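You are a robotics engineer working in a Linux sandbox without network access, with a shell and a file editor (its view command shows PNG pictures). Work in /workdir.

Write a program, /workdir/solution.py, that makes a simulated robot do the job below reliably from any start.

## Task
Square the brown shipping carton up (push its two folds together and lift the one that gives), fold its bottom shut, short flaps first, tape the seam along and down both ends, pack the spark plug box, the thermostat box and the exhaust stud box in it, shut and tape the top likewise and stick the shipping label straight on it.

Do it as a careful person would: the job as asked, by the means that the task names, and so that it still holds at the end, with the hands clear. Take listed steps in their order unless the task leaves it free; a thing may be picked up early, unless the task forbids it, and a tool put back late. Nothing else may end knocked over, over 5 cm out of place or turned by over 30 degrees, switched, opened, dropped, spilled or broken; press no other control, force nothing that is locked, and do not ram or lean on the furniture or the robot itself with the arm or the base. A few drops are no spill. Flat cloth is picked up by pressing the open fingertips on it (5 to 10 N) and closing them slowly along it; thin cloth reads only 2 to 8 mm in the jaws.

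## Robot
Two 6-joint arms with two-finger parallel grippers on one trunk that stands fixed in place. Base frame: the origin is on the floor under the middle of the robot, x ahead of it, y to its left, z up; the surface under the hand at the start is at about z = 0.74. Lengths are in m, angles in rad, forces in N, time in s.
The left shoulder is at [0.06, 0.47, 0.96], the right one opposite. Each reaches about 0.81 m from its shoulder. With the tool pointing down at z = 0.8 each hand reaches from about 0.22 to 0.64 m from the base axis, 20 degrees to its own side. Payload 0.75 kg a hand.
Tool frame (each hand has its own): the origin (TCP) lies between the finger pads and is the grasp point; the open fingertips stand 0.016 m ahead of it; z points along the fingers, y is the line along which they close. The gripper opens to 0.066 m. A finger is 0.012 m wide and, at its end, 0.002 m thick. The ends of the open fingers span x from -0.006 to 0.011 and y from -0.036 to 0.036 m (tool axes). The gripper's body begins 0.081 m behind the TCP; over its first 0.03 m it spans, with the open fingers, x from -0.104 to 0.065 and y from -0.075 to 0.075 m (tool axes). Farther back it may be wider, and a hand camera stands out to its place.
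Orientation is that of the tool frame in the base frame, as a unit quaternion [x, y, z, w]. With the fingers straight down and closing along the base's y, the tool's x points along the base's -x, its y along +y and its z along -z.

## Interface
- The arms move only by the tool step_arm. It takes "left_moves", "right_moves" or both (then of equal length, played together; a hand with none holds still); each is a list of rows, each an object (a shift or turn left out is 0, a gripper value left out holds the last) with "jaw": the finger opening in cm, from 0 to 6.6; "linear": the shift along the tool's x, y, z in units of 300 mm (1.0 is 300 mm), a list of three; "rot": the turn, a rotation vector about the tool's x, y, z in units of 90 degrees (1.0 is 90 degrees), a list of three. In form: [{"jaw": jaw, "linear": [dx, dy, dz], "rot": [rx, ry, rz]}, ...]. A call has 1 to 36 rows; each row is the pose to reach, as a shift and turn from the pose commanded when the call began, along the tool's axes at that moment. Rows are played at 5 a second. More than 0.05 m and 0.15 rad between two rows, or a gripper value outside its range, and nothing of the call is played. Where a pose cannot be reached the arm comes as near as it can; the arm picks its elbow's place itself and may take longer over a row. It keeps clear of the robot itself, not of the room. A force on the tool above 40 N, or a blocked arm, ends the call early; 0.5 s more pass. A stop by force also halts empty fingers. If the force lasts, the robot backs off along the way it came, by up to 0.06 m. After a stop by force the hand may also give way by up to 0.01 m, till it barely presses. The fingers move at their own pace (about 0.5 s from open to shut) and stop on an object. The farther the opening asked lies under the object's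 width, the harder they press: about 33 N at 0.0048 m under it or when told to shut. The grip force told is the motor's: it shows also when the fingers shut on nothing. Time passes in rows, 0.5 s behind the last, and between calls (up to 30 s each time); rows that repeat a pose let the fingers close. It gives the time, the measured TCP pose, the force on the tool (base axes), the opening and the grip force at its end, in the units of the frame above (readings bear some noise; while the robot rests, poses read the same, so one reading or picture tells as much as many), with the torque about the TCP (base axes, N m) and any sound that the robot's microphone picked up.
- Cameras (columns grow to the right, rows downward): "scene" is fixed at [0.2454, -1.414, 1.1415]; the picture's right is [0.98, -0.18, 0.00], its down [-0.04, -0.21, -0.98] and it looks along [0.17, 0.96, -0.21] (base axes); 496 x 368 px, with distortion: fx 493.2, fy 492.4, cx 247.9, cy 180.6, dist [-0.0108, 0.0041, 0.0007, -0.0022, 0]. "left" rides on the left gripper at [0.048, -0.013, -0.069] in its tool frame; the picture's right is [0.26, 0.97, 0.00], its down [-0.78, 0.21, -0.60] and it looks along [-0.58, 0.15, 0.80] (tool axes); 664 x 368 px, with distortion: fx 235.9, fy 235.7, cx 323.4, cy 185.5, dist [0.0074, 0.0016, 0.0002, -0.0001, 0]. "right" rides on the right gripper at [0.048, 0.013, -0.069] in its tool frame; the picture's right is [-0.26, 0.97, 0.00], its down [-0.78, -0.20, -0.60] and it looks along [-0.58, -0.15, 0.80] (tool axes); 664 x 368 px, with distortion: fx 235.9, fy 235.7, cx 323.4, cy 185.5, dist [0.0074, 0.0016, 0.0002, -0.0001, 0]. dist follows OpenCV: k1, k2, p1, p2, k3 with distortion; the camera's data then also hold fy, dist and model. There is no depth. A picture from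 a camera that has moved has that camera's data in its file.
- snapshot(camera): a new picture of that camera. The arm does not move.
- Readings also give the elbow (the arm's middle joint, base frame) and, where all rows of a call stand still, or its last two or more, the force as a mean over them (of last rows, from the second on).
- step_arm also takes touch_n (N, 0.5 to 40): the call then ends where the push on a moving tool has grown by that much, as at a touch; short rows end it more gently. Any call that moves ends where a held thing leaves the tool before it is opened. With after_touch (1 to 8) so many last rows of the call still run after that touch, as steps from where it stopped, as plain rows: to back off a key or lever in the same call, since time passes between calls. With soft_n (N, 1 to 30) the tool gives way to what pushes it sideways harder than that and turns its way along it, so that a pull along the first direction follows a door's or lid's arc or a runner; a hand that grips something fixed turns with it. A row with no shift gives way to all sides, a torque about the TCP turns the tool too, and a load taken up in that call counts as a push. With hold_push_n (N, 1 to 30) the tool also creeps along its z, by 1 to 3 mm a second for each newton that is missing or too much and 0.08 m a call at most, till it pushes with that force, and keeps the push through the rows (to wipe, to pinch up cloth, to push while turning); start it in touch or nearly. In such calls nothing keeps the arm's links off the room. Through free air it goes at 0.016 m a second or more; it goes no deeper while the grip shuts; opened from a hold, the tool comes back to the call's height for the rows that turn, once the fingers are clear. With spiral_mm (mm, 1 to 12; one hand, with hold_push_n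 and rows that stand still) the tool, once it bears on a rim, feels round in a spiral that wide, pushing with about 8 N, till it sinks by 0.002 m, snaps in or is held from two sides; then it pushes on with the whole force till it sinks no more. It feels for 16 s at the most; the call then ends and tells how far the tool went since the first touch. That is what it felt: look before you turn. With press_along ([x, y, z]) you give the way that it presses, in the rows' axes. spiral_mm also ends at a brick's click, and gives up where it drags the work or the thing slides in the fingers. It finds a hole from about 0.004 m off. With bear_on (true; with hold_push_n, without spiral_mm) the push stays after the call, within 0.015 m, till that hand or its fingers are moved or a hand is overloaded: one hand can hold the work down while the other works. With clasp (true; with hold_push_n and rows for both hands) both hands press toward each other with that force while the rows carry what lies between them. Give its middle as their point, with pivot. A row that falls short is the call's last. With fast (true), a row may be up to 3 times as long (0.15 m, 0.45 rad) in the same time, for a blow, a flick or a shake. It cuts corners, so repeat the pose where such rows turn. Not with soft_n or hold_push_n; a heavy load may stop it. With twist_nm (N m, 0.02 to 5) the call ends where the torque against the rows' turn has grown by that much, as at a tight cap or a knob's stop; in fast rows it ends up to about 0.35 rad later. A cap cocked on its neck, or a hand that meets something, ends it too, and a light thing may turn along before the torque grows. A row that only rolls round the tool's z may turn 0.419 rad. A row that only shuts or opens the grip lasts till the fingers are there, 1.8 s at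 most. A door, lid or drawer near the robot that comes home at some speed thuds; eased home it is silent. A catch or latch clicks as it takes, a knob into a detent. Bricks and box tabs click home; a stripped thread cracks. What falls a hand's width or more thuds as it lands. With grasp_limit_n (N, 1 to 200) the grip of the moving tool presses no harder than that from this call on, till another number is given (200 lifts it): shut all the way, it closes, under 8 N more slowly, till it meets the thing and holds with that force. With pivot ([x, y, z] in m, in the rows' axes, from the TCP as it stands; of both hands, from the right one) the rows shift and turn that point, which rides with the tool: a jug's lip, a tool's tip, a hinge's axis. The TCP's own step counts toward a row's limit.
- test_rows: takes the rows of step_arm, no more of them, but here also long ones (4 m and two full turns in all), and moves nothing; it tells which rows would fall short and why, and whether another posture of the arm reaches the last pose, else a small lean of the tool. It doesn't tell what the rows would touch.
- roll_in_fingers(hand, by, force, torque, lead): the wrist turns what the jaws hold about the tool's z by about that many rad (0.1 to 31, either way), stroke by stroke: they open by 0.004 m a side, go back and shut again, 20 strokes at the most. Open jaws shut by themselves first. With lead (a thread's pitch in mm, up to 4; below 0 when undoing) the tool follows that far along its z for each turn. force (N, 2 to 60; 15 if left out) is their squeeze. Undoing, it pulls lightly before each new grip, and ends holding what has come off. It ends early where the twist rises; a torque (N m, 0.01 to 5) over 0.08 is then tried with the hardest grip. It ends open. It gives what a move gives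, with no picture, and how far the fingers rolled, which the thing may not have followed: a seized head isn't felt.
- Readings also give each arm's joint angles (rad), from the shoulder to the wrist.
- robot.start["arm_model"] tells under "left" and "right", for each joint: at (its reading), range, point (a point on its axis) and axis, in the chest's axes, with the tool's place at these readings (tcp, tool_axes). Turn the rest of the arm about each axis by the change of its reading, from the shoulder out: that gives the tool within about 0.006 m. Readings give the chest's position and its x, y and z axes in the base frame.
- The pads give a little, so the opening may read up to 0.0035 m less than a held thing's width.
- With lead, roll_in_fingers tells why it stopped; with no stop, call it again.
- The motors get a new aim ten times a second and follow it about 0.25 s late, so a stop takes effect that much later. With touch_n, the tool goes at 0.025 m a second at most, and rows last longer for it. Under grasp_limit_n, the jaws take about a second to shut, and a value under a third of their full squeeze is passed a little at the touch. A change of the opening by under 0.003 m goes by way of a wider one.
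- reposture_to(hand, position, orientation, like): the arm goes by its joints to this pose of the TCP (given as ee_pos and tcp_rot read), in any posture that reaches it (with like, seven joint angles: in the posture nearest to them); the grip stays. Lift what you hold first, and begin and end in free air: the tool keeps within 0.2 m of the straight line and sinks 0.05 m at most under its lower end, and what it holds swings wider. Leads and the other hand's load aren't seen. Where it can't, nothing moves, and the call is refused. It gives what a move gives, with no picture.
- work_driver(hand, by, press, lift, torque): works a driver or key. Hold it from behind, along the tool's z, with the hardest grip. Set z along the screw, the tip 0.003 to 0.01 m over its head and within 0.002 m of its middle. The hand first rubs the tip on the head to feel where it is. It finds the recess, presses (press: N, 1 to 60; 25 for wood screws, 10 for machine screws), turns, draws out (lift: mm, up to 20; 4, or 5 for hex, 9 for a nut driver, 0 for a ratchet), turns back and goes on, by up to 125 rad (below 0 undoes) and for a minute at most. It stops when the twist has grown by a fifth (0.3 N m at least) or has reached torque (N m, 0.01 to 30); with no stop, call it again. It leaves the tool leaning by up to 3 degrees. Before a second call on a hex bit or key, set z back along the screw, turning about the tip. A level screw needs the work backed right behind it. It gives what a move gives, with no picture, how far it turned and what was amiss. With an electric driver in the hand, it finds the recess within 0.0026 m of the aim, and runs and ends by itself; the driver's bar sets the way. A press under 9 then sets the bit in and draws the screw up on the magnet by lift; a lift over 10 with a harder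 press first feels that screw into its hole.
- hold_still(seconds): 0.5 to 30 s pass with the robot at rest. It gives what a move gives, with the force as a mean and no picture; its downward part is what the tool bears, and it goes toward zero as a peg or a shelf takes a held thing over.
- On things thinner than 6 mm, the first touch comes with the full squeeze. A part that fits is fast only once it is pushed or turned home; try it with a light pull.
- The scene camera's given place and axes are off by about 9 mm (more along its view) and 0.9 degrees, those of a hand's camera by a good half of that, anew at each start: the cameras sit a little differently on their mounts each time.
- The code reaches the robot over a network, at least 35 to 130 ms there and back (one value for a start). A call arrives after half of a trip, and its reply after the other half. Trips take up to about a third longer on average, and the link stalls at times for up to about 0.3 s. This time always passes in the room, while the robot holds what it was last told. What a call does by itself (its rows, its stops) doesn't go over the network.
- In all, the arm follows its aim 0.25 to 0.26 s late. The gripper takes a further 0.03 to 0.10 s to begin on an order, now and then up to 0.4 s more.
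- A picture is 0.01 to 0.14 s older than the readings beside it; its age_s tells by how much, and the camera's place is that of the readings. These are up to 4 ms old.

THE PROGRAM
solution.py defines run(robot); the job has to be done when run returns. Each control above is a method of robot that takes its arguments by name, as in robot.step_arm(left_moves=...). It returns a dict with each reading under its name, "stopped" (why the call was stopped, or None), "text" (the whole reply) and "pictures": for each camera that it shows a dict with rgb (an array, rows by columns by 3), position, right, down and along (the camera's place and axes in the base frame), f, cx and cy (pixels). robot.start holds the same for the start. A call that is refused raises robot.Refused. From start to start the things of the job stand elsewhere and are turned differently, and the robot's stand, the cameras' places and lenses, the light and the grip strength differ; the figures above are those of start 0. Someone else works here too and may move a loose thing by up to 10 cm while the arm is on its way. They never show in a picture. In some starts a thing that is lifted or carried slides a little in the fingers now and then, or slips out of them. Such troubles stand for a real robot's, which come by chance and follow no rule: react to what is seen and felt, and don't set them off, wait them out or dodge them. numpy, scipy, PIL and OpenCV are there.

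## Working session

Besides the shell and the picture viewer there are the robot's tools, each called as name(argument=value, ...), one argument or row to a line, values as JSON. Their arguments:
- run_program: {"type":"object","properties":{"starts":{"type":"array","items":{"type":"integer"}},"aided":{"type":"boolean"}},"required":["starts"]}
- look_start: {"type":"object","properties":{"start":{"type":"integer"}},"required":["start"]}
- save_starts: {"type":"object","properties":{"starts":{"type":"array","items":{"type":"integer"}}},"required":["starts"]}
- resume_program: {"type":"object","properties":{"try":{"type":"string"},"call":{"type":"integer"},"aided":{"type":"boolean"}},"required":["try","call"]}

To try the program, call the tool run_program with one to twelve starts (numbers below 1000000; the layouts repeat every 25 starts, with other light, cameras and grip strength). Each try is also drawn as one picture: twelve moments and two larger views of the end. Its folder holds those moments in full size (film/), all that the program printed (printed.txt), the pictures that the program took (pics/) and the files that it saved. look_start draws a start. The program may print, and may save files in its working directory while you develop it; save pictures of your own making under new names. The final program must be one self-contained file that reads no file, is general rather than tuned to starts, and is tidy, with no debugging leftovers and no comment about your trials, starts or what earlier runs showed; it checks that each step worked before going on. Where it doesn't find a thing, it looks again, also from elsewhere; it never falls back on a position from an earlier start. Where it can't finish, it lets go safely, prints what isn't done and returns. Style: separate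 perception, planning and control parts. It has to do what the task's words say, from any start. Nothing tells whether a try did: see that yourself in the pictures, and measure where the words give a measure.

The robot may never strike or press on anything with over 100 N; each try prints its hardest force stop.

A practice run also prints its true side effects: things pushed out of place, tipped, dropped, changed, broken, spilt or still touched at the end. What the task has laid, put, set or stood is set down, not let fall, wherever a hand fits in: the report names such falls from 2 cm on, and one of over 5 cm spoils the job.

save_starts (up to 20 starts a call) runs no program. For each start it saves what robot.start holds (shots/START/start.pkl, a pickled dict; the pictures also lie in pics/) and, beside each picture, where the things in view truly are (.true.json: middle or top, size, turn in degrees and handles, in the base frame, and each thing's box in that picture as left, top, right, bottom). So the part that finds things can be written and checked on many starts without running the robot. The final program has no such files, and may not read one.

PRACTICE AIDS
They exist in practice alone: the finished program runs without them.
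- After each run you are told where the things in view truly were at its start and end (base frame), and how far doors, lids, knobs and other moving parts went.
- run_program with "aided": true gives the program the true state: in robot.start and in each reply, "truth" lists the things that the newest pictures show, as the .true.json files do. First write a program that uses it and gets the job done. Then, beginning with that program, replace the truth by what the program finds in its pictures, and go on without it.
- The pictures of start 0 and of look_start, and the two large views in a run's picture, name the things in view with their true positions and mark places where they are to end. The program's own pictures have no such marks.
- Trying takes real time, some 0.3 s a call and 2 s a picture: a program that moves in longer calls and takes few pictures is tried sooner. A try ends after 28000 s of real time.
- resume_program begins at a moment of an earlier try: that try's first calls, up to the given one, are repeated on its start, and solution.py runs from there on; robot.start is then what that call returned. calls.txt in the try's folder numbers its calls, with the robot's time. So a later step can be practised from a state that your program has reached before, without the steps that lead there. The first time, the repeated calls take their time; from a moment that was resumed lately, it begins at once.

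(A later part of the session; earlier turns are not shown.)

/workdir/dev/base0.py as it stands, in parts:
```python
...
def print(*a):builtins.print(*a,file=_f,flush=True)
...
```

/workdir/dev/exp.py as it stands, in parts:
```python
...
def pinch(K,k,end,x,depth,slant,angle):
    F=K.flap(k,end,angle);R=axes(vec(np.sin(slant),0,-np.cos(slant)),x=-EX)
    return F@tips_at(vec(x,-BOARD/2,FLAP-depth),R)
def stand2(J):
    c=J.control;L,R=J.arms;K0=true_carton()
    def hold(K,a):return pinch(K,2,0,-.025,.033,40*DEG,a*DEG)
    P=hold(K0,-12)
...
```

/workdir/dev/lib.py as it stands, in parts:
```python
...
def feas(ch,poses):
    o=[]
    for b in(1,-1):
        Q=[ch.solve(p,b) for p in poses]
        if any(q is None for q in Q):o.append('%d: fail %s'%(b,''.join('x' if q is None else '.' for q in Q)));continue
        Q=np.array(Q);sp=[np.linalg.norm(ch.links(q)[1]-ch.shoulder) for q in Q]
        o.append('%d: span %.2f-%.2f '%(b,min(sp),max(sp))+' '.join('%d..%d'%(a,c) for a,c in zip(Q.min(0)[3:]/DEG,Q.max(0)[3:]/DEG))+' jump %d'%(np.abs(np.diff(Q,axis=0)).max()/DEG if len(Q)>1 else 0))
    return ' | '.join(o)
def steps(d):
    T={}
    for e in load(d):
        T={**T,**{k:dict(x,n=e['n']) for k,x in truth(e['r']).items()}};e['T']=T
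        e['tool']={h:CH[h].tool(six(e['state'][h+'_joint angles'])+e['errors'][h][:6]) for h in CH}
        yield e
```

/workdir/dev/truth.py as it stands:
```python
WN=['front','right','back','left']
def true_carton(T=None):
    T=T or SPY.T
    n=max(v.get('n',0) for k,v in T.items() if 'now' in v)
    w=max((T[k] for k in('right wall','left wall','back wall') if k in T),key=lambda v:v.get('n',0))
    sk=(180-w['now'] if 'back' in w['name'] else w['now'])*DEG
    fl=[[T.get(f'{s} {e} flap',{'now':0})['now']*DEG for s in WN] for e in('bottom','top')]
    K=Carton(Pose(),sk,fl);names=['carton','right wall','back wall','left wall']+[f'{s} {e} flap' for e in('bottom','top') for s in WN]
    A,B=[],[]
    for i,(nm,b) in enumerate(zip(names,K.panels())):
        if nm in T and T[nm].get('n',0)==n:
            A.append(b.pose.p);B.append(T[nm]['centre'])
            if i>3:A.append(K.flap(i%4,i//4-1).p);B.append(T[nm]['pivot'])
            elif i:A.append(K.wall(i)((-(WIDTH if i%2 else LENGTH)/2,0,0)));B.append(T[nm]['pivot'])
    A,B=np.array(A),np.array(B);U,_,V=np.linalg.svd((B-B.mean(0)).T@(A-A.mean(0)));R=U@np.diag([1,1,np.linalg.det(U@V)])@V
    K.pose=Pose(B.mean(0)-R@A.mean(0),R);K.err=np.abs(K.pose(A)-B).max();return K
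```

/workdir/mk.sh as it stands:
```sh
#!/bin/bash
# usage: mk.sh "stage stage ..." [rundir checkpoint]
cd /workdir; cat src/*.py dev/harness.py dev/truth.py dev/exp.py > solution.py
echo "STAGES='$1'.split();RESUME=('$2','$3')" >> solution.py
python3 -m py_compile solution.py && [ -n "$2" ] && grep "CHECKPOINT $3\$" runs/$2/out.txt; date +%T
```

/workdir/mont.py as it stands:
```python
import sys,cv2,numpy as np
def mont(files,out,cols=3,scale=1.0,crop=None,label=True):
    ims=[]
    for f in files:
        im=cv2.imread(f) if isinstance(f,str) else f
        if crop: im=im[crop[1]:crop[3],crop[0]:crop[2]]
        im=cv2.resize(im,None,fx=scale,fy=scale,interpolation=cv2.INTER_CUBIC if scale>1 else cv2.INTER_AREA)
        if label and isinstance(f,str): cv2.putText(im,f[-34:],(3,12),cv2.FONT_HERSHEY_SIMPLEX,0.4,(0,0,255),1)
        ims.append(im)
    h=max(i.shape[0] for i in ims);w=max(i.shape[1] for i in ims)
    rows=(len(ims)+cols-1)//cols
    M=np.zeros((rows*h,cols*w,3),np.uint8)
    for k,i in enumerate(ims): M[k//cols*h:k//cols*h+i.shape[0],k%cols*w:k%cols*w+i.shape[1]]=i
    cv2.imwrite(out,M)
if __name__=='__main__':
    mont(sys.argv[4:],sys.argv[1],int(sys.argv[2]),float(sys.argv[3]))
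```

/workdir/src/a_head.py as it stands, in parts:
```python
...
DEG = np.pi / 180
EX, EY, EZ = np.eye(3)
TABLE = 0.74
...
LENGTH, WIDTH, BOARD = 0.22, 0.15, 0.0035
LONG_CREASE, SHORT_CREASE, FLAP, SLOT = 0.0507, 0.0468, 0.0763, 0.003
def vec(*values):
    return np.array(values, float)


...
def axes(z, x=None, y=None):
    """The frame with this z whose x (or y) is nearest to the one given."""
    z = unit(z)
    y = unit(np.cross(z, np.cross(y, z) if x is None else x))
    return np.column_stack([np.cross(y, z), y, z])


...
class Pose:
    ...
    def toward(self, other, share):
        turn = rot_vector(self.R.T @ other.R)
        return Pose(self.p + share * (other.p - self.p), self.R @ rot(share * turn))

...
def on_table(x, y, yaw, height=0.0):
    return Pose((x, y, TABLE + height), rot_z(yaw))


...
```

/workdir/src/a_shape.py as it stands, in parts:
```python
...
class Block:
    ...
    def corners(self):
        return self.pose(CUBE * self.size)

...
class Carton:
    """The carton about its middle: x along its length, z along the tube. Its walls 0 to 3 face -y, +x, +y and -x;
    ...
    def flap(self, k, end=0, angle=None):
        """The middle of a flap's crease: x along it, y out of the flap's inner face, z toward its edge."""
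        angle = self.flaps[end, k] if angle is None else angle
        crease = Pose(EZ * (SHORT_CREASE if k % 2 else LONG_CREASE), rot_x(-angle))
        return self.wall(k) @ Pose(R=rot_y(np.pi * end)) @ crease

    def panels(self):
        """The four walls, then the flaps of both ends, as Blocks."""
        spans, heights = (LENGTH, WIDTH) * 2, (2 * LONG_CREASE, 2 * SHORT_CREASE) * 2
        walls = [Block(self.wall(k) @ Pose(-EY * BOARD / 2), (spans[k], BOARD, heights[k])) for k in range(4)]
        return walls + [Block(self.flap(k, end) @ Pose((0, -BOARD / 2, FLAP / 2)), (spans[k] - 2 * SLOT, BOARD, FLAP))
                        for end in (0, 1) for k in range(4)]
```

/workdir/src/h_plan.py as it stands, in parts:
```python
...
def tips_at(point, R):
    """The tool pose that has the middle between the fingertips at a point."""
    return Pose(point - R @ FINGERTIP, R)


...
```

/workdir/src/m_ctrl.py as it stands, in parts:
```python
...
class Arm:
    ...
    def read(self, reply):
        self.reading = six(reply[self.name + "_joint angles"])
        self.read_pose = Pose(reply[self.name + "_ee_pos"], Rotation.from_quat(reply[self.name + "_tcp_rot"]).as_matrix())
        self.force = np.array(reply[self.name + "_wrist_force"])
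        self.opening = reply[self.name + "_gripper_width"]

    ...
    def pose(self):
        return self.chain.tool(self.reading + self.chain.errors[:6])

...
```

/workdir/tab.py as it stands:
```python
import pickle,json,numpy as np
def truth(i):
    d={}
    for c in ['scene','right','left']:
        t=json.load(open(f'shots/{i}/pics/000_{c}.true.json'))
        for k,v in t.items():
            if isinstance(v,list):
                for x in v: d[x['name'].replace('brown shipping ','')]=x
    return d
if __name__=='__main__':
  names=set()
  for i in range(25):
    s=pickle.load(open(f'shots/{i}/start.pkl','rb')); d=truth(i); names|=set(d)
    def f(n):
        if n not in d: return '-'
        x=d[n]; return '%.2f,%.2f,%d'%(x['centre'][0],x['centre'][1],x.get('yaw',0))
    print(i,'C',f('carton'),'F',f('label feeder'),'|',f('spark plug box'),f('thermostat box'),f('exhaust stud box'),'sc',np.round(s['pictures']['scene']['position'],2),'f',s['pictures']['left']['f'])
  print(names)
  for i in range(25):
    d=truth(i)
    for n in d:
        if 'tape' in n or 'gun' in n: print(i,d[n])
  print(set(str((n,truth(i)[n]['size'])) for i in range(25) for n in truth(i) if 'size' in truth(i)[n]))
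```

```bash
cd /workdir && cat src/c_view.py src/d_calib.py src/e_things.py; python3 tab.py | head -40
```

```text
# =============================================================================
# Perception: pictures, colours and edges
# =============================================================================

# Log colour ratios (red/green, blue/green) beside the table's: hue, its tolerance, least and most strength.
COLOURS = {"card": (-52, 17, 0.17, 0.43), "tape": (-55, 16, 0.47, 1.6), "red": (-2, 16, 0.45, 2.0),
           "yellow": (-84, 10, 0.55, 2.5), "green": (-155, 22, 0.3, 2.0), "blue": (134, 14, 0.42, 2.0)}


def square(size):
    return np.ones((size, size), np.uint8)


def opened(mask, size):
    return cv2.morphologyEx(mask.astype(np.uint8), cv2.MORPH_OPEN, square(size)) > 0


def closed(mask, size):
    return cv2.morphologyEx(mask.astype(np.uint8), cv2.MORPH_CLOSE, square(size)) > 0


def grown(mask, size):
    return cv2.dilate(mask.astype(np.uint8), square(size)) > 0


def sample(image, pixels):
    """Interpolated values at pixels (..., 2); 0 outside the picture."""
    grid = np.clip(pixels, -9, 9999).astype(np.float32).reshape(len(pixels), -1, 2)
    values = cv2.remap(np.asarray(image, np.float32), grid, None, cv2.INTER_LINEAR)
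    return values.reshape(pixels.shape[:-1] + image.shape[2:])


class View:
    """A hand camera's picture with the joint readings that place it."""

    def __init__(self, picture, chain, reading):
        self.chain, self.reading = chain, reading
        self.rgb = cv2.GaussianBlur(picture["rgb"].astype(np.float32), (0, 0), 0.7)
        self.focal = vec(picture["f"], picture.get("fy", picture["f"]))
        self.centre = vec(picture["cx"], picture["cy"])
        self.dist = np.array(picture.get("dist", np.zeros(5)), float)
        self.size = vec(*self.rgb.shape[1::-1])
        self.log = np.log(self.rgb + 6)
        if chain.white is None:
            chain.white = self._table_colour()

    @property
    def pose(self):
        return self.chain.camera(self.reading)

    def project(self, points, pose=None):
        X = (pose or self.pose).local(points)
        depth = np.maximum(X[..., 2], 1e-3)
        x, y = np.clip(X[..., 0] / depth, -30, 30), np.clip(X[..., 1] / depth, -30, 30)
        k1, k2, p1, p2, _ = self.dist
        r = np.minimum(x * x + y * y, 4.0)
        gain = 1 + k1 * r + k2 * r * r + 2 * p1 * y + 2 * p2 * x
        return np.stack([x * gain + p2 * r, y * gain + p1 * r], -1) * self.focal + self.centre

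    def rays(self, pixels):
        K = np.array([[self.focal[0], 0, self.centre[0]], [0, self.focal[1], self.centre[1]], [0, 0, 1]])
        flat = cv2.undistortPoints(np.array(pixels, float).reshape(-1, 1, 2), K, self.dist)[:, 0]
        return np.column_stack([flat, np.ones(len(flat))]) @ self.pose.R.T

    def on_plane(self, pixels, point, normal=EZ):
        rays, eye = self.rays(pixels), self.pose.p
        return eye + rays * ((point - eye) @ normal / (rays @ normal))[:, None]

    def shows(self, pixels, border=3):
        return ((pixels > border) & (pixels < self.size - 1 - border)).all(-1)

    def _table_colour(self):
        """The colour ratios of the bright surface straight below the camera."""
        x, y = np.meshgrid(np.arange(0.3, 0.62, 0.005), self.pose.p[1] + np.arange(-0.35, 0.35, 0.005))
        pixels = self.project(np.stack([x, y, 0 * x + TABLE], -1))
        values = sample(self.log, pixels)[self.shows(pixels)]
        low, high = np.percentile(values[:, 1], [75, 95])
        red, green, blue = values[(values[:, 1] >= low) & (values[:, 1] <= high)].T
        return vec(np.median(red - green), np.median(blue - green))

    def chroma(self):
        ratios = self.log[..., [0, 2]] - self.log[..., [1]] - self.chain.white.astype(np.float32)
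        return cv2.GaussianBlur(ratios, (0, 0), 0.8)

    def mask(self, colour):
        hue, tolerance, least, most = COLOURS[colour]
        a, b = np.moveaxis(self.chroma(), -1, 0)
        strength = np.hypot(a, b)
        return ((np.abs(wrap(np.arctan2(b, a) - hue * DEG)) < tolerance * DEG) & (strength > least)
                & (strength < most) & (self.rgb.max(2) > 45))

    def robot_mask(self):
        """Wide, dark and colourless patches: the robot's own parts."""
        grey = np.linalg.norm(cv2.GaussianBlur(self.chroma(), (0, 0), 1.5) - vec(-0.04, 0.12), axis=2) < 0.17
        dark = opened(grey & (self.rgb[..., 1] < 0.42 * np.percentile(self.rgb[..., 1], 90)), 7)
        return grown(dark, 7)

    def normals(self, points, tangents, pose=None):
        """Pixels of edge points and the unit normals to the right of the edges' run."""
        pixels = self.project(points, pose)
        run = self.project(points + 1e-3 * tangents, pose) - pixels
        run /= np.linalg.norm(run, axis=1, keepdims=True) + 1e-9
        return pixels, np.column_stack([run[:, 1], -run[:, 0]])


def edge_points(segments, spacing):
    """Points along segments, with the segments' directions."""
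    points, tangents = [], []
    for a, b in np.array(segments, float):
        count = max(2, int(np.linalg.norm(b - a) / spacing))
        points.append(a + np.outer((np.arange(count) + 0.5) / count, b - a))
        tangents.append(np.tile(unit(b - a), (count, 1)))
    return np.vstack(points), np.vstack(tangents)


def find_steps(image, pixels, normals, reach):
    """Along each normal, the place within reach where the image rises most, and that rise."""
    spans = (2, 4) if reach < 8 else (4, 8, 12)
    offsets = np.arange(-reach - 3, reach + 3.1, 0.25)
    profile = sample(image, pixels[:, None] + normals[:, None] * offsets[:, None])
    end = len(offsets) - 12
    rise = np.mean([profile[:, 12 + k:end + k] - profile[:, 12 - k:end - k] for k in spans], 0)
    best = (rise * (1 - 0.25 * np.abs(offsets[12:end]) / reach)).argmax(1)
    return pixels + normals * offsets[12 + best][:, None], rise[np.arange(len(best)), best]


def robust_fit(misfit, start, expected, spread, scale):
    """Parameters that minimise a misfit with outliers, each held near its expected value."""
    def residuals(x):
        e = misfit(x) / scale
        return np.concatenate([np.sign(e) * np.sqrt(np.log1p(e * e)) * 0.5, (x - expected) / spread])
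    return least_squares(residuals, start, x_scale=spread, max_nfev=12).x


class TopView:
    """Pictures laid onto a level plane, as a map whose rows run along x and columns along y."""

    def __init__(self, height, cell=0.004, x=(0.1, 0.9), y=(-0.9, 0.7)):
        self.cell = cell
        gx, gy = np.meshgrid(np.arange(*x, cell), np.arange(*y, cell), indexing="ij")
        self.points = np.stack([gx, gy, 0 * gx + TABLE + height], -1)

    def votes(self, views, mask_of):
        """+1 where the views that see a cell all show the mask there, -1 where none does, 0 unseen."""
        total, seen = 0.0, 0.0
        for view in views:
            pixels = view.project(self.points)
            clear = sample(~view.robot_mask(), pixels)
            total = total + clear * (2 * sample(mask_of(view), pixels) - 1)
            seen = seen + clear
        return (total / np.maximum(seen, 1)).astype(np.float32)

    def best(self, votes, weight_of, radius, yaws):
        """The place where a pattern, given as a weight of its own x and y, fits best, and the fit (to 1)."""
        cells = int(radius / self.cell)
        dx, dy = np.mgrid[-cells:cells + 1, -cells:cells + 1] * self.cell
        found = []
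        for yaw in yaws:
            c, s = np.cos(yaw), np.sin(yaw)
            pattern = weight_of(c * dx + s * dy, c * dy - s * dx).astype(np.float32)
            fit = cv2.filter2D(votes, -1, pattern / np.abs(pattern).sum(), borderType=cv2.BORDER_CONSTANT)
            at = np.unravel_index(fit.argmax(), fit.shape)
            found.append((float(fit[at]), *self.points[at][:2], yaw))
        fit, *place = max(found)
        return vec(*place), fit


def framed(x, y, half_x, half_y, rim):
    """Weight 1 in a rectangle and -1 in a rim round it."""
    inner = (np.abs(x) < half_x) & (np.abs(y) < half_y)
    return 2.0 * inner - ((np.abs(x) < half_x + rim) & (np.abs(y) < half_y + rim))


# =============================================================================
# Perception: the flat carton, and the arms' calibration on it
# =============================================================================
# The flat carton's frame: origin in its middle on the table, x from the low fold to the raised one.

FLAT_HALF = (LENGTH + WIDTH) / 2
FLAT_TOP = 2 * BOARD + WIDTH * np.sin(2 * DEG)
ERROR_SPREAD = np.concatenate([vec(0.7, 0.4, 0.4, 2, 2, 3) * DEG, [0.004, 0.004, 0.006], [0.005] * 3])


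def flat_outline():
    """Edge points of the flat carton's upper layer, their directions, and which of them line a slot."""
    low, high, crease = -FLAT_HALF, FLAT_HALF, WIDTH - FLAT_HALF
    short, long = SHORT_CREASE + FLAP, LONG_CREASE + FLAP
    runs = [[(low + 0.001, 0), (low + 0.001, 0.045)], [(high - 0.001, 0.049), (high - 0.001, 0)],
            [(low + SLOT, 0.05), (low + SLOT, short), (crease - SLOT, short), (crease - SLOT, 0.056)],
            [(crease + SLOT, 0.056), (crease + SLOT, long), (high - SLOT, long), (high - SLOT, 0.054)]]
    runs += [[(x, -y) for x, y in run[::-1]] for run in runs]
    runs = [[(x, y, np.interp(x, [low, crease], [2 * BOARD, FLAT_TOP])) for x, y in run] for run in runs]
    points, tangents = edge_points([pair for run in runs for pair in zip(run, run[1:])], 0.007)
    return points, tangents, (np.abs(points[:, 0] - crease) < 0.004) & (np.abs(tangents[:, 1]) > 0.9)


def finger_outline():
    """Edge points of the open fingers that the hand's camera sees against the room, in the tool frame."""
    sides = [[(-0.0186, 0.0368, -0.039), (-0.0017, 0.0328, 0.014)], [(0.0004, 0.0327, 0.016), (0.007, 0.0327, 0.016)]]
    sides += [[(x, -y, z) for x, y, z in side[::-1]] for side in sides]
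    parts = [edge_points([side], spacing) for side, spacing in zip(sides, [0.003, 0.0008] * 2)]
    return np.vstack([p for p, _ in parts]), np.vstack([t for _, t in parts])


def find_flat_carton(views):
    """The flat carton's rough x, y and yaw, or None."""
    top = TopView(0.01, cell=0.005)
    place, fit = top.best(top.votes(views, lambda view: view.mask("card")),
                          lambda x, y: framed(x, y, FLAT_HALF, 0.125, 0.025), 0.26, np.arange(-180, 0, 3) * DEG)
    return place if fit > 0.55 else None


class Matches:
    """Model points with the edges found for them in one view."""

    def __init__(self, view, points, pixels, normals):
        self.view, self.points, self.pixels, self.normals = view, points, pixels, normals

    def misfit(self, camera):
        """Distances in pixels, for a camera pose given in the points' frame."""
        return ((self.view.project(self.points, camera) - self.pixels) * self.normals).sum(1)


def match_flat_carton(view, carton):
    """Follow the flat carton's outline in one view, from a rough pose; None if too little of it shows."""
    points, tangents, slot = flat_outline()
    camera = carton.inverse() @ view.pose
    card, hidden = view.mask("card"), view.robot_mask()
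    x, y = np.meshgrid(np.arange(-0.21, 0.211, 0.01), np.arange(-0.15, 0.151, 0.01))
    grid, weight = np.stack([x, y, 0 * x + 0.01], -1), framed(x, y, FLAT_HALF, 0.125, 1)
    votes = cv2.blur((2.0 * card - 1).astype(np.float32) * ~hidden, (5, 5))
    tries = [Pose((dx, dy, 0), rot_z(turn)) @ camera for dx in np.arange(-0.04, 0.041, 0.008)
             for dy in np.arange(-0.04, 0.041, 0.008) for turn in np.arange(-8, 9, 4) * DEG]
    camera = max(tries, key=lambda c: (sample(votes, view.project(grid, c)) * weight).sum())
    inside = view.project(grid[weight > 0], camera)
    inside = inside[sample(card, inside) > 0.9]
    if len(inside) < 300:
        return None
    colour = np.median(sample(view.rgb, inside), 0)
    unlike = np.minimum(np.linalg.norm(view.rgb - colour, axis=2) / np.linalg.norm(colour), 0.4)
    for reach in (20, 12, 7, 4, 3):
        pixels, normals = view.normals(points, tangents, camera)
        pixels, rise = find_steps(unlike, pixels, normals, reach)
        good = (rise > 0.08) & view.shows(pixels, 5) & (sample(hidden, pixels) == 0) & (~slot | (reach < 5))
        found = Matches(view, points[good], pixels[good], normals[good])
        e = robust_fit(lambda e: found.misfit(Pose(e[:3], rot(e[3:])) @ camera), np.zeros(6), 0,
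                       vec(0.01, 0.01, 0.005, 0.02, 0.02, 0.03), max(0.5, reach / 6))
        camera = Pose(e[:3], rot(e[3:])) @ camera
    return found if (np.abs(found.misfit(camera)) < 1).sum() > 75 else None


def match_fingers(views):
    """Find the open fingers' outline, which is all that stays dark in these views of one camera."""
    view, chain = views[0], views[0].chain
    points, tangents = finger_outline()
    bright = np.mean([v.rgb[..., 1] for v in views], 0)
    shifts = np.mgrid[-15:16:1.5, -12:13:1.5, -21:22:1.5].reshape(3, -1).T * 1e-3
    nominal = CAMERA_MOUNT[chain.name]
    _, normals = view.normals(points, tangents, nominal)
    pixels, level = view.project(points - shifts[:, None], nominal), np.log(bright + 20)
    contrast = (sample(level, pixels + 3 * normals) - sample(level, pixels - 3 * normals)) * view.shows(pixels, 5)
    errors = np.concatenate([np.zeros(6), shifts[contrast.sum(1).argmax()], np.zeros(3)])
    for reach in (6, 3):
        pixels, normals = view.normals(points, tangents, chain.mount(errors))
        pixels, rise = find_steps(bright, pixels, normals, reach)
        good = (rise > 5) & view.shows(pixels, 7)
        found = Matches(view, points[good], pixels[good], normals[good])
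        errors = robust_fit(lambda e: found.misfit(chain.mount(e)), errors, 0, ERROR_SPREAD, 0.5)
    return found


class Calibration:
    """Fits both arms' joint and camera errors, and the flat carton's places, to all outlines seen."""

    def __init__(self, chains):
        self.chains = chains
        self.places = []
        self.outlines = []
        self.fingers = []

    @property
    def carton(self):
        return on_table(*self.places[-1])

    def add(self, view):
        found = match_flat_carton(view, self.carton)
        if found:
            self.outlines.append((found, len(self.places) - 1))
        return bool(found)

    def solve(self):
        """Update errors and places; gives for each outline the share of its points that fit."""
        def misfits(x):
            errors = {chain: x[12 * i:12 * i + 12] for i, chain in enumerate(self.chains)}
            cartons = [on_table(*place).inverse() for place in x[24:].reshape(-1, 3)]
            return ([m.misfit(cartons[k] @ m.view.chain.camera(m.view.reading, errors[m.view.chain]))
                     for m, k in self.outlines]
                    + [m.misfit(m.view.chain.mount(errors[m.view.chain])) for m in self.fingers])

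        x = np.concatenate([chain.errors for chain in self.chains] + self.places)
        expected = np.concatenate([np.zeros(24)] + self.places)
        spread = np.concatenate([ERROR_SPREAD] * 2 + [vec(0.05, 0.05, 0.2)] * len(self.places))
        for scale in (6.0, 1.5, 0.8):
            x = robust_fit(lambda x: np.concatenate(misfits(x)), x, expected, spread, scale)
        for i, chain in enumerate(self.chains):
            chain.errors = x[12 * i:12 * i + 12]
        self.places = list(x[24:].reshape(-1, 3))
        return np.array([np.mean(np.abs(e) < 1.5) for e in misfits(x)[:len(self.outlines)]])


# =============================================================================
# Perception: the goods
# =============================================================================

GOODS = {"spark plug box": ("yellow", vec(0.048, 0.092, 0.04)), "thermostat box": ("green", vec(0.056, 0.07, 0.04)),
         "exhaust stud box": ("blue", vec(0.045, 0.075, 0.03))}
COMPASS = np.array([direction(a)[:2] for a in np.arange(0, 360, 10) * DEG])


def standing(place, size):
    return Block(on_table(*place, size[2] / 2), size)


class Silhouette:
    """How far a convex patch extends in each direction of a picture, where nothing cuts it off."""

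    def __init__(self, view, mask, hidden):
        self.view, self.camera = view, view.pose
        pixels = cv2.convexHull(cv2.findNonZero(mask.astype(np.uint8)))[:, 0].astype(float)
        ends = pixels[(pixels @ COMPASS.T).argmax(0)]
        self.extent = (ends * COMPASS).sum(1)
        self.whole = view.shows(ends, 2) & (sample(hidden, ends) == 0)
        self.middle = ends.mean(0)

    def misfit(self, points):
        beyond = (self.view.project(points, self.camera) @ COMPASS.T).max(0) - self.extent
        return np.where(self.whole, beyond, np.minimum(beyond, 0))


def patch(view, mask, height, span, least):
    """The largest piece of a mask that lies on the table, with the pieces within span of it; None if small."""
    count, labels, stats, middles = cv2.connectedComponentsWithStats(opened(mask, 3).astype(np.uint8))
    if count < 2:
        return None
    places = view.on_plane(middles[1:], (TABLE + height) * EZ)
    depth = view.pose.local(places)[:, 2]
    area = stats[1:, cv2.CC_STAT_AREA] * (depth / view.focal[0]) ** 2
    area *= (depth > 0) & (depth < 0.7) & (places[:, 0] > 0.12) & (places[:, 0] < 0.9)
    near = (np.linalg.norm(places - places[area.argmax()], axis=1) < span) & (area > 0.08 * area.max())
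    return np.isin(labels, 1 + np.flatnonzero(near)) if area[near].sum() > least else None


def fit_silhouettes(silhouettes, points_at, starts):
    """The x, y and yaw at which a convex thing fills its silhouettes best, and the mean misfit in pixels."""
    def misfit(place):
        return np.concatenate([s.misfit(points_at(place)) for s in silhouettes])
    fits = [least_squares(misfit, start, loss="soft_l1", x_scale=(0.01, 0.01, 0.2), max_nfev=15) for start in starts]
    best = min(fits, key=lambda fit: fit.cost)
    return best.x, np.abs(best.fun).sum() / max(1, sum(s.whole.sum() for s in silhouettes))


def find_goods(name, views):
    """One of the small boxes as a Block, on whichever face it lies, or None."""
    colour, size = GOODS[name]
    silhouettes = []
    for view in views:
        mask = patch(view, view.mask(colour), size[2] * 0.7, size[1], 0.0008)
        if mask is not None:
            others = np.any([view.mask(c) for c in COLOURS if c != colour], 0)
            silhouettes.append(Silhouette(view, mask, grown(view.robot_mask() | opened(others, 5), 7)))
    silhouettes = [s for s in silhouettes if s.whole.mean() > 0.6]
    if not silhouettes:
        return None
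    x, y, _ = np.median([s.view.on_plane([s.middle], (TABLE + 0.02) * EZ)[0] for s in silhouettes], 0)
    found = []
    for handicap, lying in ((0, size), (0.25, size[[2, 1, 0]]), (0.25, size[[2, 0, 1]])):
        place, misfit = fit_silhouettes(silhouettes, lambda place: standing(place, lying).corners,
                                        [(x, y, yaw) for yaw in np.arange(4) * 45 * DEG])
        found.append((misfit + handicap, standing(place, lying)))
    misfit, block = min(found, key=lambda f: f[0])
    block.misfit = misfit, len(silhouettes)
    return block if misfit < 2.5 else None

0 C 0.44,-0.21,-77 F 0.61,0.01,-63 | 0.34,0.03,40 0.35,0.18,-137 0.53,0.16,66 sc [ 0.25 -1.41  1.14] f 235.9
1 C 0.47,-0.11,-109 F 0.57,0.13,-90 | 0.41,0.09,157 0.31,0.18,69 0.44,0.20,131 sc [-0.23  0.54  1.19] f 235.9
2 C 0.42,-0.08,-101 F 0.66,0.10,-66 | 0.55,0.28,171 0.35,0.17,173 0.49,0.12,145 sc [0.12 0.78 1.17] f 235.9
3 C - F - | 0.47,0.07,150 0.37,0.21,140 0.58,0.05,-68 sc [0.11 1.15 1.08] f 235.9
4 C 0.48,-0.17,-87 F 0.57,0.13,-90 | 0.45,0.23,-10 0.55,-0.02,-78 0.44,0.06,-145 sc [-0.01 -1.18  1.19] f 235.9
5 C 0.38,-0.13,-70 F - | 0.46,0.07,153 0.30,0.12,37 0.44,0.21,-33 sc [ 0.12 -0.95  1.18] f 235.9
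6 C 0.44,-0.25,-129 F 0.58,-0.04,-70 | 0.41,-0.04,-76 0.45,0.09,-90 0.38,0.20,91 sc [-0.01 -0.3   2.11] f 235.9
7 C 0.38,-0.14,-87 F 0.56,0.14,-89 | 0.35,0.10,-70 0.42,0.20,133 0.59,-0.05,-95 sc [-0.06 -0.1   2.07] f 235.9
8 C 0.35,-0.06,-91 F - | 0.33,0.17,22 0.45,0.13,-173 0.45,0.30,-9 sc [ 0.02 -0.84  1.27] f 235.9
9 C - F - | 0.41,0.10,18 0.40,0.28,118 0.50,0.11,32 sc [ 0.37 -0.7   1.56] f 235.9
10 C 0.28,-0.17,-86 F 0.62,0.00,-92 | 0.44,0.00,32 0.35,0.22,39 0.31,0.01,-75 sc [ 0.09 -0.17  1.85] f 235.9
11 C 0.36,-0.14,-63 F - | 0.31,0.11,92 0.37,0.27,39 0.40,0.06,11 sc [ 0.12 -0.86  1.28] f 235.9
12 C 0.34,-0.15,-61 F 0.58,0.16,-89 | 0.56,0.02,13 0.47,0.19,-84 0.41,0.06,167 sc [ 0.09 -0.91  1.1 ] f 235.9
13 C 0.41,-0.11,-58 F - | 0.43,0.26,-136 0.34,0.10,37 0.49,0.10,47 sc [ 0.22 -0.93  1.16] f 235.9
14 C 0.38,-0.10,-72 F - | 0.41,0.13,-172 0.34,0.24,-13 0.56,0.06,36 sc [ 0.07 -0.84  1.13] f 235.9
15 C 0.39,-0.14,-109 F 0.53,0.06,-90 | 0.39,0.22,22 0.29,0.26,175 0.37,0.05,-131 sc [0.09 0.11 1.76] f 235.9
16 C 0.39,-0.14,-95 F 0.57,0.13,-90 | 0.40,0.22,12 0.30,0.08,145 0.45,0.01,71 sc [0.12 0.74 1.26] f 235.9
17 C 0.51,-0.04,-85 F 0.62,0.22,-93 | 0.31,0.12,139 0.35,0.35,-165 0.47,0.13,-38 sc [ 0.12 -0.75  1.29] f 235.9
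18 C 0.39,-0.10,-81 F - | 0.31,0.13,-174 0.46,0.28,-110 0.45,0.12,39 sc [-0.01 -1.24  1.21] f 235.9
19 C 0.38,-0.13,-104 F - | 0.56,-0.03,11 0.33,0.22,-18 0.30,0.05,-148 sc [ 0.1  -0.95  1.1 ] f 235.9
20 C 0.39,-0.12,-90 F 0.57,0.13,-90 | 0.38,0.03,-97 0.31,0.23,28 0.39,0.16,-167 sc [-0.   -0.23  2.11] f 235.9
21 C 0.40,-0.24,-69 F 0.55,0.05,-115 | 0.33,-0.01,-57 0.40,0.11,29 0.36,0.21,84 sc [ 0.09 -0.95  1.05] f 235.9
22 C - F 0.64,0.11,-110 | 0.33,-0.00,-92 0.43,0.04,0 0.33,-0.17,59 sc [ 0.11 -0.97  1.09] f 235.9
23 C - F 0.50,0.33,-68 | 0.36,0.24,179 0.32,0.38,-68 0.47,0.14,150 sc [ 0.32 -0.8   1.25] f 235.9
24 C 0.47,-0.16,-89 F - | 0.37,0.08,50 0.49,0.18,134 0.50,0.05,110 sc [0.06 0.91 1.68] f 235.9
{'carton', 'carton back bottom flap', 'shipping label', 'carton inside', 'exhaust stud box', 'label feeder', 'carton right bottom flap', 'leaflet', 'spark plug box', 'carton left bottom flap', 'thermostat box', 'carton front bottom flap', 'carton right wall', 'carton right top flap', 'carton front top flap', 'carton back top flap', 'carton left top flap', 'carton back wall', 'red tape gun', 'carton left wall'}
6 {'name': 'red tape gun', 'centre': [0.404, -0.636, 0.769], 'size': [0.307, 0.125, 0.058], 'yaw': 10.0, 'tilt': 0, 'foot_top_z': [0.74, 0.798], 'handles': [[0.315, -0.669, 0.769]]}
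10 {'name': 'red tape gun', 'centre': [0.404, -0.586, 0.769], 'size': [0.307, 0.125, 0.058], 'yaw': 10.0, 'tilt': 0, 'foot_top_z': [0.74, 0.798], 'handles': [[0.315, -0.619, 0.769]]}
24 {'name': 'red tape gun', 'centre': [0.504, -0.536, 0.769], 'size': [0.307, 0.125, 0.058], 'yaw': 10.0, 'tilt': 0, 'foot_top_z': [0.74, 0.798], 'handles': [[0.415, -0.569, 0.769]]}
{"('red tape gun', [0.307, 0.125, 0.058])", "('carton', [0.22, 0.101, 0.004])", "('thermostat box', [0.056, 0.07, 0.04])", "('shipping label', [0.064, 0.1, 0.0])", "('carton inside', [0.208, 0.138])", "('label feeder', [0.12, 0.118, 0.075])", "('spark plug box', [0.048, 0.092, 0.04])", "('exhaust stud box', [0.045, 0.075, 0.03])", "('leaflet', [0.42, 0.193, 0.265])"}
```

View /workdir/start0/pics/000_scene.png

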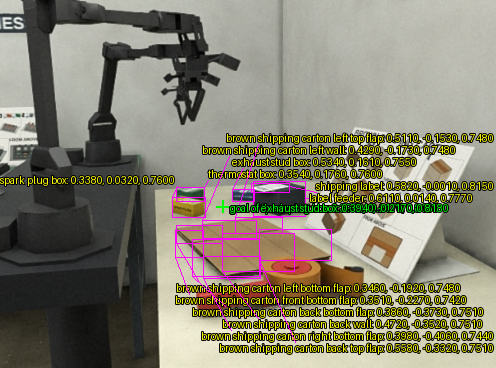

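```bash
cd /workdir && cat > dev/t5.py <<'E'
exec(open('/workdir/dev/lib.py').read())
T=list(steps('022'))[-1]['T'];K0=true_carton(T)
print(K0.pose.p,K0.pose.R,K0.skew/DEG,K0.flaps/DEG)
def pinch(K,k,end,x,depth,slant,angle,sx):
    F=K.flap(k,end,angle);R=axes(vec(np.sin(slant),0,-np.cos(slant)),x=sx*EX)
    return F@tips_at(vec(x,-BOARD/2,FLAP-depth),R)
for yaw1 in(-90,-45,0):
  P1=on_table(.40,-.08,yaw1*DEG,.127)
  for ch in(RC,LC):
    for k,x in((2,-.025*-ch.side),(1,0),(3,0)):
      for sl in(-60,-40,-20,0,20,40,60):
        for sx in(1,-1):
            ps=[]
            for s in np.linspace(0,1,13):
                K=Carton(K0.pose.toward(P1,s),K0.skew);low=min(b.corners[:,2].min() for b in K.panels())
                K.pose=K.pose+(TABLE+.012*min(1,s*2)-low)*EZ;ps.append(pinch(K,k,0,x,.033,sl*DEG,0,sx))
            f=feas(ch,ps)
            if 'span' in f:print(yaw1,ch.name,k,sl,sx,f)
E
python3 dev/t5.py | cut -c1-170 | head -60
```

```text
[ 0.386  -0.04    0.7956] [[ 0.1451  0.0025 -0.9894]
 [-0.9894 -0.0029 -0.1451]
 [-0.0033  1.      0.0021]] 43.6 [[ 0.4 -0.   0.1  0. ]
 [ 0.4 -0.   0.   0.1]]
-90 right 2 -20 -1 1: span 0.39-0.59 -83..-15 74..112 -49..65 jump 14 | -1: fail .....xx....xx
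-90 right 2 0 -1 1: span 0.31-0.55 -103..0 50..90 -51..77 jump 16 | -1: fail ......x...xxx
-90 right 2 20 -1 1: span 0.25-0.51 -131..17 22..89 -62..89 jump 36 | -1: fail ......x.xxx..
-90 right 2 40 1 1: fail xxxxx........ | -1: span 0.21-0.46 -137..11 -97..-12 -163..139 jump 303
-90 right 2 40 -1 1: fail .xxxx........ | -1: span 0.21-0.47 -138..12 -97..-11 -88..96 jump 61
-90 right 2 60 1 1: span 0.23-0.43 69..150 44..94 -92..70 jump 18 | -1: fail ......x......
-90 right 2 60 -1 1: fail ......x...... | -1: span 0.23-0.43 -110..-28 -94..-43 -92..71 jump 19
-90 right 1 -60 -1 1: span 0.23-0.50 46..159 24..100 -109..57 jump 36 | -1: fail ....x.......x
-90 right 1 -40 1 1: fail ...x......... | -1: span 0.22-0.50 -151..21 -92..-7 -126..65 jump 158
-90 right 1 -40 -1 1: fail ...x......... | -1: span 0.22-0.50 -151..20 -92..-7 -143..68 jump 211
-90 right 1 -20 1 1: span 0.24-0.50 -128..19 23..85 -105..50 jump 37 | -1: fail ....x..xxx...
-90 right 1 0 1 1: span 0.28-0.49 -106..0 46..89 -93..45 jump 19 | -1: fail ....x.....xxx
-90 left 2 -60 1 1: span 0.41-0.57 -165..155 5..65 -121..153 jump 321 | -1: span 0.41-0.57 -125..26 -65..-5 -101..108 jump 85
-90 left 2 -60 -1 1: fail .....x....... | -1: span 0.40-0.57 -124..25 -65..-6 -126..155 jump 281
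-45 right 1 0 1 1: span 0.26-0.56 -111..0 32..92 -141..45 jump 33 | -1: fail ...xx....xxxx
-45 left 2 -60 1 1: span 0.41-0.50 -153..-45 13..65 50..83 jump 12 | -1: span 0.41-0.50 26..134 -65..-13 -129..-96 jump 12
-45 left 2 -60 -1 1: span 0.41-0.49 -154..-49 13..65 -125..-94 jump 12 | -1: span 0.41-0.49 25..130 -65..-13 54..85 jump 12
-45 left 2 -40 1 1: span 0.46-0.56 -122..-9 45..69 14..61 jump 11 | -1: fail ............x
-45 left 2 -40 -1 1: span 0.45-0.55 -123..-9 44..69 -165..-117 jump 11 | -1: fail ............x
-45 left 3 0 1 1: span 0.47-0.59 -83..0 85..97 59..102 jump 7 | -1: fail ...........xx
-45 left 3 0 -1 1: span 0.47-0.58 -83..0 85..96 -120..-76 jump 7 | -1: fail ...........xx
0 right 2 -40 -1 1: span 0.41-0.55 -82..-36 59..103 -111..55 jump 15 | -1: fail xx..xx.......
0 right 2 -20 -1 1: span 0.35-0.60 -91..-15 48..92 -129..65 jump 23 | -1: fail ....x........
0 right 3 20 -1 1: span 0.39-0.56 -104..5 30..109 -165..13 jump 32 | -1: fail .xx....xxxxxx
0 left 2 -60 1 1: span 0.41-0.54 -153..-62 57..66 73..91 jump 9 | -1: span 0.41-0.54 26..117 -66..-57 -106..-88 jump 9
0 left 2 -60 -1 1: span 0.41-0.54 -154..-63 57..65 -104..-86 jump 9 | -1: span 0.41-0.54 25..116 -65..-57 75..93 jump 9
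0 left 2 -40 1 1: span 0.46-0.59 -122..-37 65..79 46..70 jump 8 | -1: span 0.46-0.59 57..142 -79..-65 -133..-109 jump 8
0 left 2 -40 -1 1: span 0.45-0.58 -123..-37 65..78 -132..-108 jump 8 | -1: span 0.45-0.58 56..142 -78..-65 47..71 jump 8
```

```bash
cd /workdir && sed -i "s/T=list(steps('022'))\[-1\]\['T'\]/T=[e for e in steps('022') if e['n']<=63][-1]['T']/" dev/t5.py && python3 dev/t5.py | cut -c1-150 | head -24; cat runs/022_start14/out.txt | tail -22 | cut -c1-200
```

```text
[ 0.3973 -0.1489  0.815 ] [[ 0.3255  0.0006 -0.9455]
 [-0.9455 -0.0036 -0.3255]
 [-0.0036  1.     -0.0006]] 72.0 [[ 0.4 -0.   0.   0. ]
 [ 0.1 -0.   0.   0. ]]
-90 right 2 0 -1 1: span 0.20-0.58 -127..0 39..97 -50..92 jump 22 | -1: fail .....x....xxx
-90 right 2 40 1 1: span 0.18-0.49 40..144 28..96 -94..100 jump 28 | -1: fail .....x.......
-90 right 2 40 -1 1: fail .....x....... | -1: span 0.17-0.50 -139..-33 -97..-27 -95..101 jump 29
-90 right 2 60 1 1: span 0.24-0.46 68..111 54..88 -85..74 jump 16 | -1: fail .....xx......
-90 right 2 60 -1 1: fail .....xx...... | -1: span 0.23-0.46 -111..-68 -89..-54 -86..75 jump 16
-90 right 1 -20 1 1: span 0.16-0.53 -162..15 16..96 -132..24 jump 67 | -1: fail ..x...xxxxxx.
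-90 right 1 0 1 1: span 0.17-0.49 -141..0 32..112 -122..34 jump 28 | -1: fail x..x......xxx
-90 left 2 -60 1 1: span 0.49-0.56 -127..58 9..53 -77..54 jump 51 | -1: span 0.49-0.56 -167..147 -53..-9 -149..163 jump 314
-90 left 2 -60 -1 1: span 0.49-0.56 -127..59 8..53 -146..163 jump 309 | -1: span 0.49-0.56 -164..147 -53..-8 -79..56 jump 311
-45 right 3 0 -1 1: span 0.33-0.58 -110..0 42..95 -145..7 jump 22 | -1: fail xxx.......xxx
-45 left 2 -60 1 1: span 0.47-0.52 -127..-57 9..53 51..61 jump 6 | -1: span 0.47-0.52 52..122 -53..-9 -128..-118 jump 6
-45 left 2 -60 -1 1: span 0.46-0.52 -127..-63 9..53 -127..-112 jump 6 | -1: span 0.46-0.52 52..116 -53..-9 52..67 jump 6
0 right 2 -60 -1 1: span 0.40-0.52 -86..-65 61..103 -84..61 jump 13 | -1: fail xxx.xx.......
0 right 2 -40 1 1: fail ....xx....... | -1: span 0.32-0.56 90..142 -93..-57 -109..70 jump 16
0 right 2 -40 -1 1: span 0.33-0.55 -89..-37 57..93 -108..69 jump 16 | -1: fail ....xx.......
0 right 2 -20 1 1: fail ....x........ | -1: span 0.25-0.60 73..163 -92..-39 -126..82 jump 25
0 right 2 -20 -1 1: span 0.25-0.60 -106..-16 40..90 -125..81 jump 25 | -1: fail ....x........
0 left 2 -60 1 1: span 0.52-0.55 -127..-64 53..69 51..97 jump 8 | -1: span 0.52-0.55 52..115 -69..-53 -128..-82 jump 8
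0 left 2 -60 -1 1: span 0.51-0.54 -127..-64 53..68 -127..-81 jump 8 | -1: span 0.51-0.54 52..115 -68..-53 52..98 jump 8
[52 94s] land [27.2 6 155.9] [-29 7 160] [3 6 9] [5 -10 5] wall 95.9 [-74 1 5] -70.0
[53 96s] press [24.6 6.6 160.5] [-31 7 159] [-1 6 17] [6 -17 12] wall 97.0 [-74 1 5] -70.0
[55 99s] left off [23.7 7 158.9] [-32 7 158] [-2 7 16] [5 -11 12] wall 95.7 [-73 2 2] -71.0
[56 100s] 110.0 [-19.7 5.9 156.1] [-75 7 148] [-3 6 14] [5 -14 8] wall 112.7 [-73 2 2] -71.0
[57 102s] 130.0 [-42.4 5.1 130 ] [-98 6 121] [-1 5 7] [6 -11 4] wall 132.0 [-52 1 2] -71.0
[58 104s] 110.0 [6.1 4.7 159.3] [-49 6 149] [2 5 6] [-11 19 -1] wall 111.1 [-49 0 2] -71.0
[59 106s] 90.0 [58.2 3.9 161 ] [2 4 159] [2 4 4] [-7 19 0] wall 82.2 [-49 0 2] -71.0
[60 108s] 70.0 [108.8 3.7 153.2] [53 4 151] [1 4 3] [-5 20 -2] wall 72.0 [-49 0 2] -71.0
[61 110s] up [111.5 1.7 212.8] [56 3 210] [4 2 3] [-0 -1 -8] wall 72.0 [-49 0 2] -71.0
[63 116s]  [0.39, -0.127, 0.742] -71.0 0 lbf=0 fbf=0 bbf=0 rbf=-0 ltf=0 btf=0 rtf=-0 lw=72 bw=108 rw=72
[63 116s] cpu 0.1
[63 116s] CHECKPOINT over5
[65 122s] near [0.397 -0.149 0.815] rv [77 -55 -55] skew 72 [[0, 0, 0, 0], [0, 0, 0, 0]] (([-0, 1, 1]), ([-7, 11, 6])) (([2, -0, 1]), ([6, -1, 6]))
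[66 124s] clasp [0.399 -0.152 0.831] rv [71 -61 -47] skew 55 [[0, 0, 0, 0], [0, 0, 0, 0]] (([1, 1, -1]), ([-9, 15, 4])) (([0, -3, -2]), ([16, -1, -9]))
[68 126s] lift [0.397 -0.15 0.839] rv [69 -62 -45] skew 55 [[0, 0, 0, 0], [0, 0, 0, 0]] (([-1, 1, -13]), ([3, -0, -9])) (([1, -2, -2]), ([-2, -1, -10]))
[69 128s] turn [0.403 -0.111 0.813] rv [77 -56 -56] skew 67 [[0, 0, 0, 0], [0, 0, 0, 0]] (([-0, -1, -5]), ([-10, 7, 1])) (([1, -2, 0]), ([-17, -1, 3]))
[71 131s] turn [0.402 -0.109 0.813] rv [77 -56 -56] skew 67 [[0, 0, 0, 0], [0, 0, 0, 0]] (([1, -1, 2]), ([-14, 7, 5])) (([1, -1, 2]), ([7, -2, 8]))
[73 134s] turn [0.389 -0.057 0.794] rv [73 -63 -64] skew 42 [[0, 0, 0, 0], [0, 0, 0, 0]] (([2, -1, 1]), ([4, -3, 5])) (([0, -1, 2]), ([5, -2, 5]))
[75 136s] down [0.387 -0.048 0.785] rv [73 -63 -63] skew 33 [[0, 0, 0, 0], [0, 0, 0, 0]] (([2, -1, 1]), ([-11, 7, 8])) (([2, 0, 3]), ([-10, -3, 9]))
[76 138s] free [0.386 -0.04 0.796] rv [73 -63 -63] skew 43 [[0, 0, 0, 0], [0, 0, 0, 0]] (([-0, -1, -8]), ([12, -8, -11])) (([-2, 2, -0]), ([12, 3, -11]))
[77 138s] cpu 0.4
[78 139s] CHECKPOINT stand1
```

```bash
cd /workdir && sed -i 's/-np.cos(slant)),x=-EX)/-np.cos(slant)),x=EX)/; s/pinch(K,2,0,-.025,.033,40\*DEG,a\*DEG)/pinch(K,2,0,-.02,.03,48*DEG,a*DEG)/' dev/exp.py && ./mk.sh "over5 stand2 short1" 022_start14 over5 && Q=1 python3 dev/dry.py
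```

```text
[63 116s] CHECKPOINT over5
22:50:18
ck stand2 76
ck short1 91
50s] cpu 0.2
[91 50s] CHECKPOINT short1

64 [  8 -20 110   0  84  -3] [ -2  -6 160 105  74 -56]
65 [  8 -20 110   0  84  -3] [ 15  19 154 127  78 -75]
67 [  8 -20 110   0  84  -3] [ 15  19 154 127  78 -75]
68 [  8 -20 110   0  84  -3] [ 25  -6 127  89  39  18]
70 [  8 -20 110   0  84  -3] [24 22 87 52 60 91]
72 [  8 -20 110   0  84  -3] [24 23 88 53 59 89]
73 [  8 -20 110   0  84  -3] [24 23 88 53 59 89]
74 [  8 -20 110   0  84  -3] [17 16 88 50 68 90]
77 [  50   13  137  127   32 -151] [  20   29  134   90   53 -159]
78 [  53   24  133  137   36 -161] [  25   29  133   93   52 -158]
79 [  56   27  125  131   27 -152] [  32   25  130   90   44 -146]
80 [  56   28  114  103   18 -123] [  37   27  122   84   39 -134]
81 [ 54  30 105  65  19 -86] [  39   30  113   70   36 -118]
83 [  55   26  128  135   30 -157] [  30   25  132   92   47 -150]
85 [ 52  32  99  46  24 -69] [  38   32  106   57   37 -106]
87 [  56   27  125  131   27 -152] [  32   25  130   90   44 -146]
```

resume_program(
  try="022_start14",
  call=63,
  aided=true,
)

```text
start 14: the program ran to its end; ended at 162 s after 31 calls; force stops 0; side effects: none; picture: runs/024_start14/film.png
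truly, at the start (base frame, m): brown shipping carton middle [0.38, -0.102, 0.742], turned -72.0 degrees; spark plug box middle [0.412, 0.134, 0.76], turned -172.0 degrees; brown shipping carton inside top [0.338, -0.117, 0.818], turned -72.0 degrees; thermostat box middle [0.337, 0.244, 0.76], turned -13.0 degrees; exhaust stud box middle [0.561, 0.061, 0.755], turned 36.0 degrees; shipping label middle [0.55, 0.197, 0.815], turned -88.0 degrees; brown shipping carton left wall middle [0.369, -0.069, 0.748], turned to 2.0 degrees (shut 90.0, open 0.0); brown shipping carton left bottom flap middle [0.288, -0.096, 0.748], turned to 0.0 degrees (shut 90.0, open 0.0); brown shipping carton front bottom flap middle [0.296, -0.131, 0.742], turned to 0.0 degrees (shut 90.0, open 0.0); brown shipping carton left top flap middle [0.449, -0.042, 0.748], turned to 0.0 degrees (shut 90.0, open 0.0); brown shipping carton front top flap middle [0.464, -0.074, 0.742], turned to 0.0 degrees (shut 90.0, open 0.0); brown shipping carton back wall middle [0.427, -0.245, 0.751], turned to 178.0 degrees (shut 90.0, open 0.0); brown shipping carton back bottom flap middle [0.343, -0.273, 0.751], turned to 0.0 degrees (shut 90.0, open 0.0); brown shipping carton back top flap middle [0.512, -0.216, 0.751], turned to 0.0 degrees (shut 90.0, open 0.0); brown shipping carton right wall middle [0.439, -0.278, 0.744], turned to 2.0 degrees (shut 90.0, open 0.0); brown shipping carton right bottom flap middle [0.358, -0.305, 0.744], turned to -0.0 degrees (shut 90.0, open 0.0)
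truly, at the end (base frame, m): brown shipping carton middle [0.329, -0.078, 0.866], turned -93.0 degrees; thermostat box middle [0.337, 0.244, 0.76], turned -13.0 degrees; brown shipping carton left bottom flap middle [0.408, -0.007, 0.935], turned to 54.7 degrees (shut 90.0, open 0.0); brown shipping carton right bottom flap middle [0.402, -0.17, 0.938], turned to 49.0 degrees (shut 90.0, open 0.0); brown shipping carton left wall middle [0.412, 0.024, 0.866], turned to 86.5 degrees (shut 90.0, open 0.0); brown shipping carton front bottom flap middle [0.328, -0.078, 0.955], turned to -1.5 degrees (shut 90.0, open 0.0); brown shipping carton right wall middle [0.398, -0.199, 0.866], turned to 86.5 degrees (shut 90.0, open 0.0); brown shipping carton back bottom flap middle [0.482, -0.096, 0.955], turned to -1.4 degrees (shut 90.0, open 0.0); brown shipping carton back wall middle [0.481, -0.096, 0.866], turned to 93.5 degrees (shut 90.0, open 0.0); brown shipping carton right top flap middle [0.398, -0.199, 0.782], turned to -0.0 degrees (shut 90.0, open 0.0); brown shipping carton front top flap middle [0.329, -0.078, 0.778], turned to 0.4 degrees (shut 90.0, open 0.0); brown shipping carton back top flap middle [0.481, -0.096, 0.778], turned to 0.7 degrees (shut 90.0, open 0.0); red tape gun middle [0.404, -0.486, 0.769], turned 10.0 degrees; leaflet middle [0.745, -0.161, 0.873], turned -92.0 degrees
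truly, parts that move: brown shipping carton left wall turns from 90 (shut) to 0 (open) degrees: 2 at the start, 2 to 87.4 on the way, 86.5 at the end; brown shipping carton left bottom flap turns from 90 (shut) to 0 (open) degrees: 0 at the start, 0 to 107 on the way, 54.7 at the end; brown shipping carton front bottom flap turns from 90 (shut) to 0 (open) degrees: 0 at the start, -2.2 to 0.4 on the way, -1.5 at the end; brown shipping carton left top flap turns from 90 (shut) to 0 (open) degrees: 0 at the start, 0 to 0 on the way, 0 at the end; brown shipping carton front top flap turns from 90 (shut) to 0 (open) degrees: 0 at the start, 0 to 1.7 on the way, 0.4 at the end; brown shipping carton back wall turns from 90 (shut) to 0 (open) degrees: 178 at the start, 92.6 to 178 on the way, 93.5 at the end; brown shipping carton back bottom flap turns from 90 (shut) to 0 (open) degrees: 0 at the start, -8.8 to 0.9 on the way, -1.4 at the end; brown shipping carton back top flap turns from 90 (shut) to 0 (open) degrees: 0 at the start, 0 to 1 on the way, 0.7 at the end
ck stand2 78
ck short1 94
```

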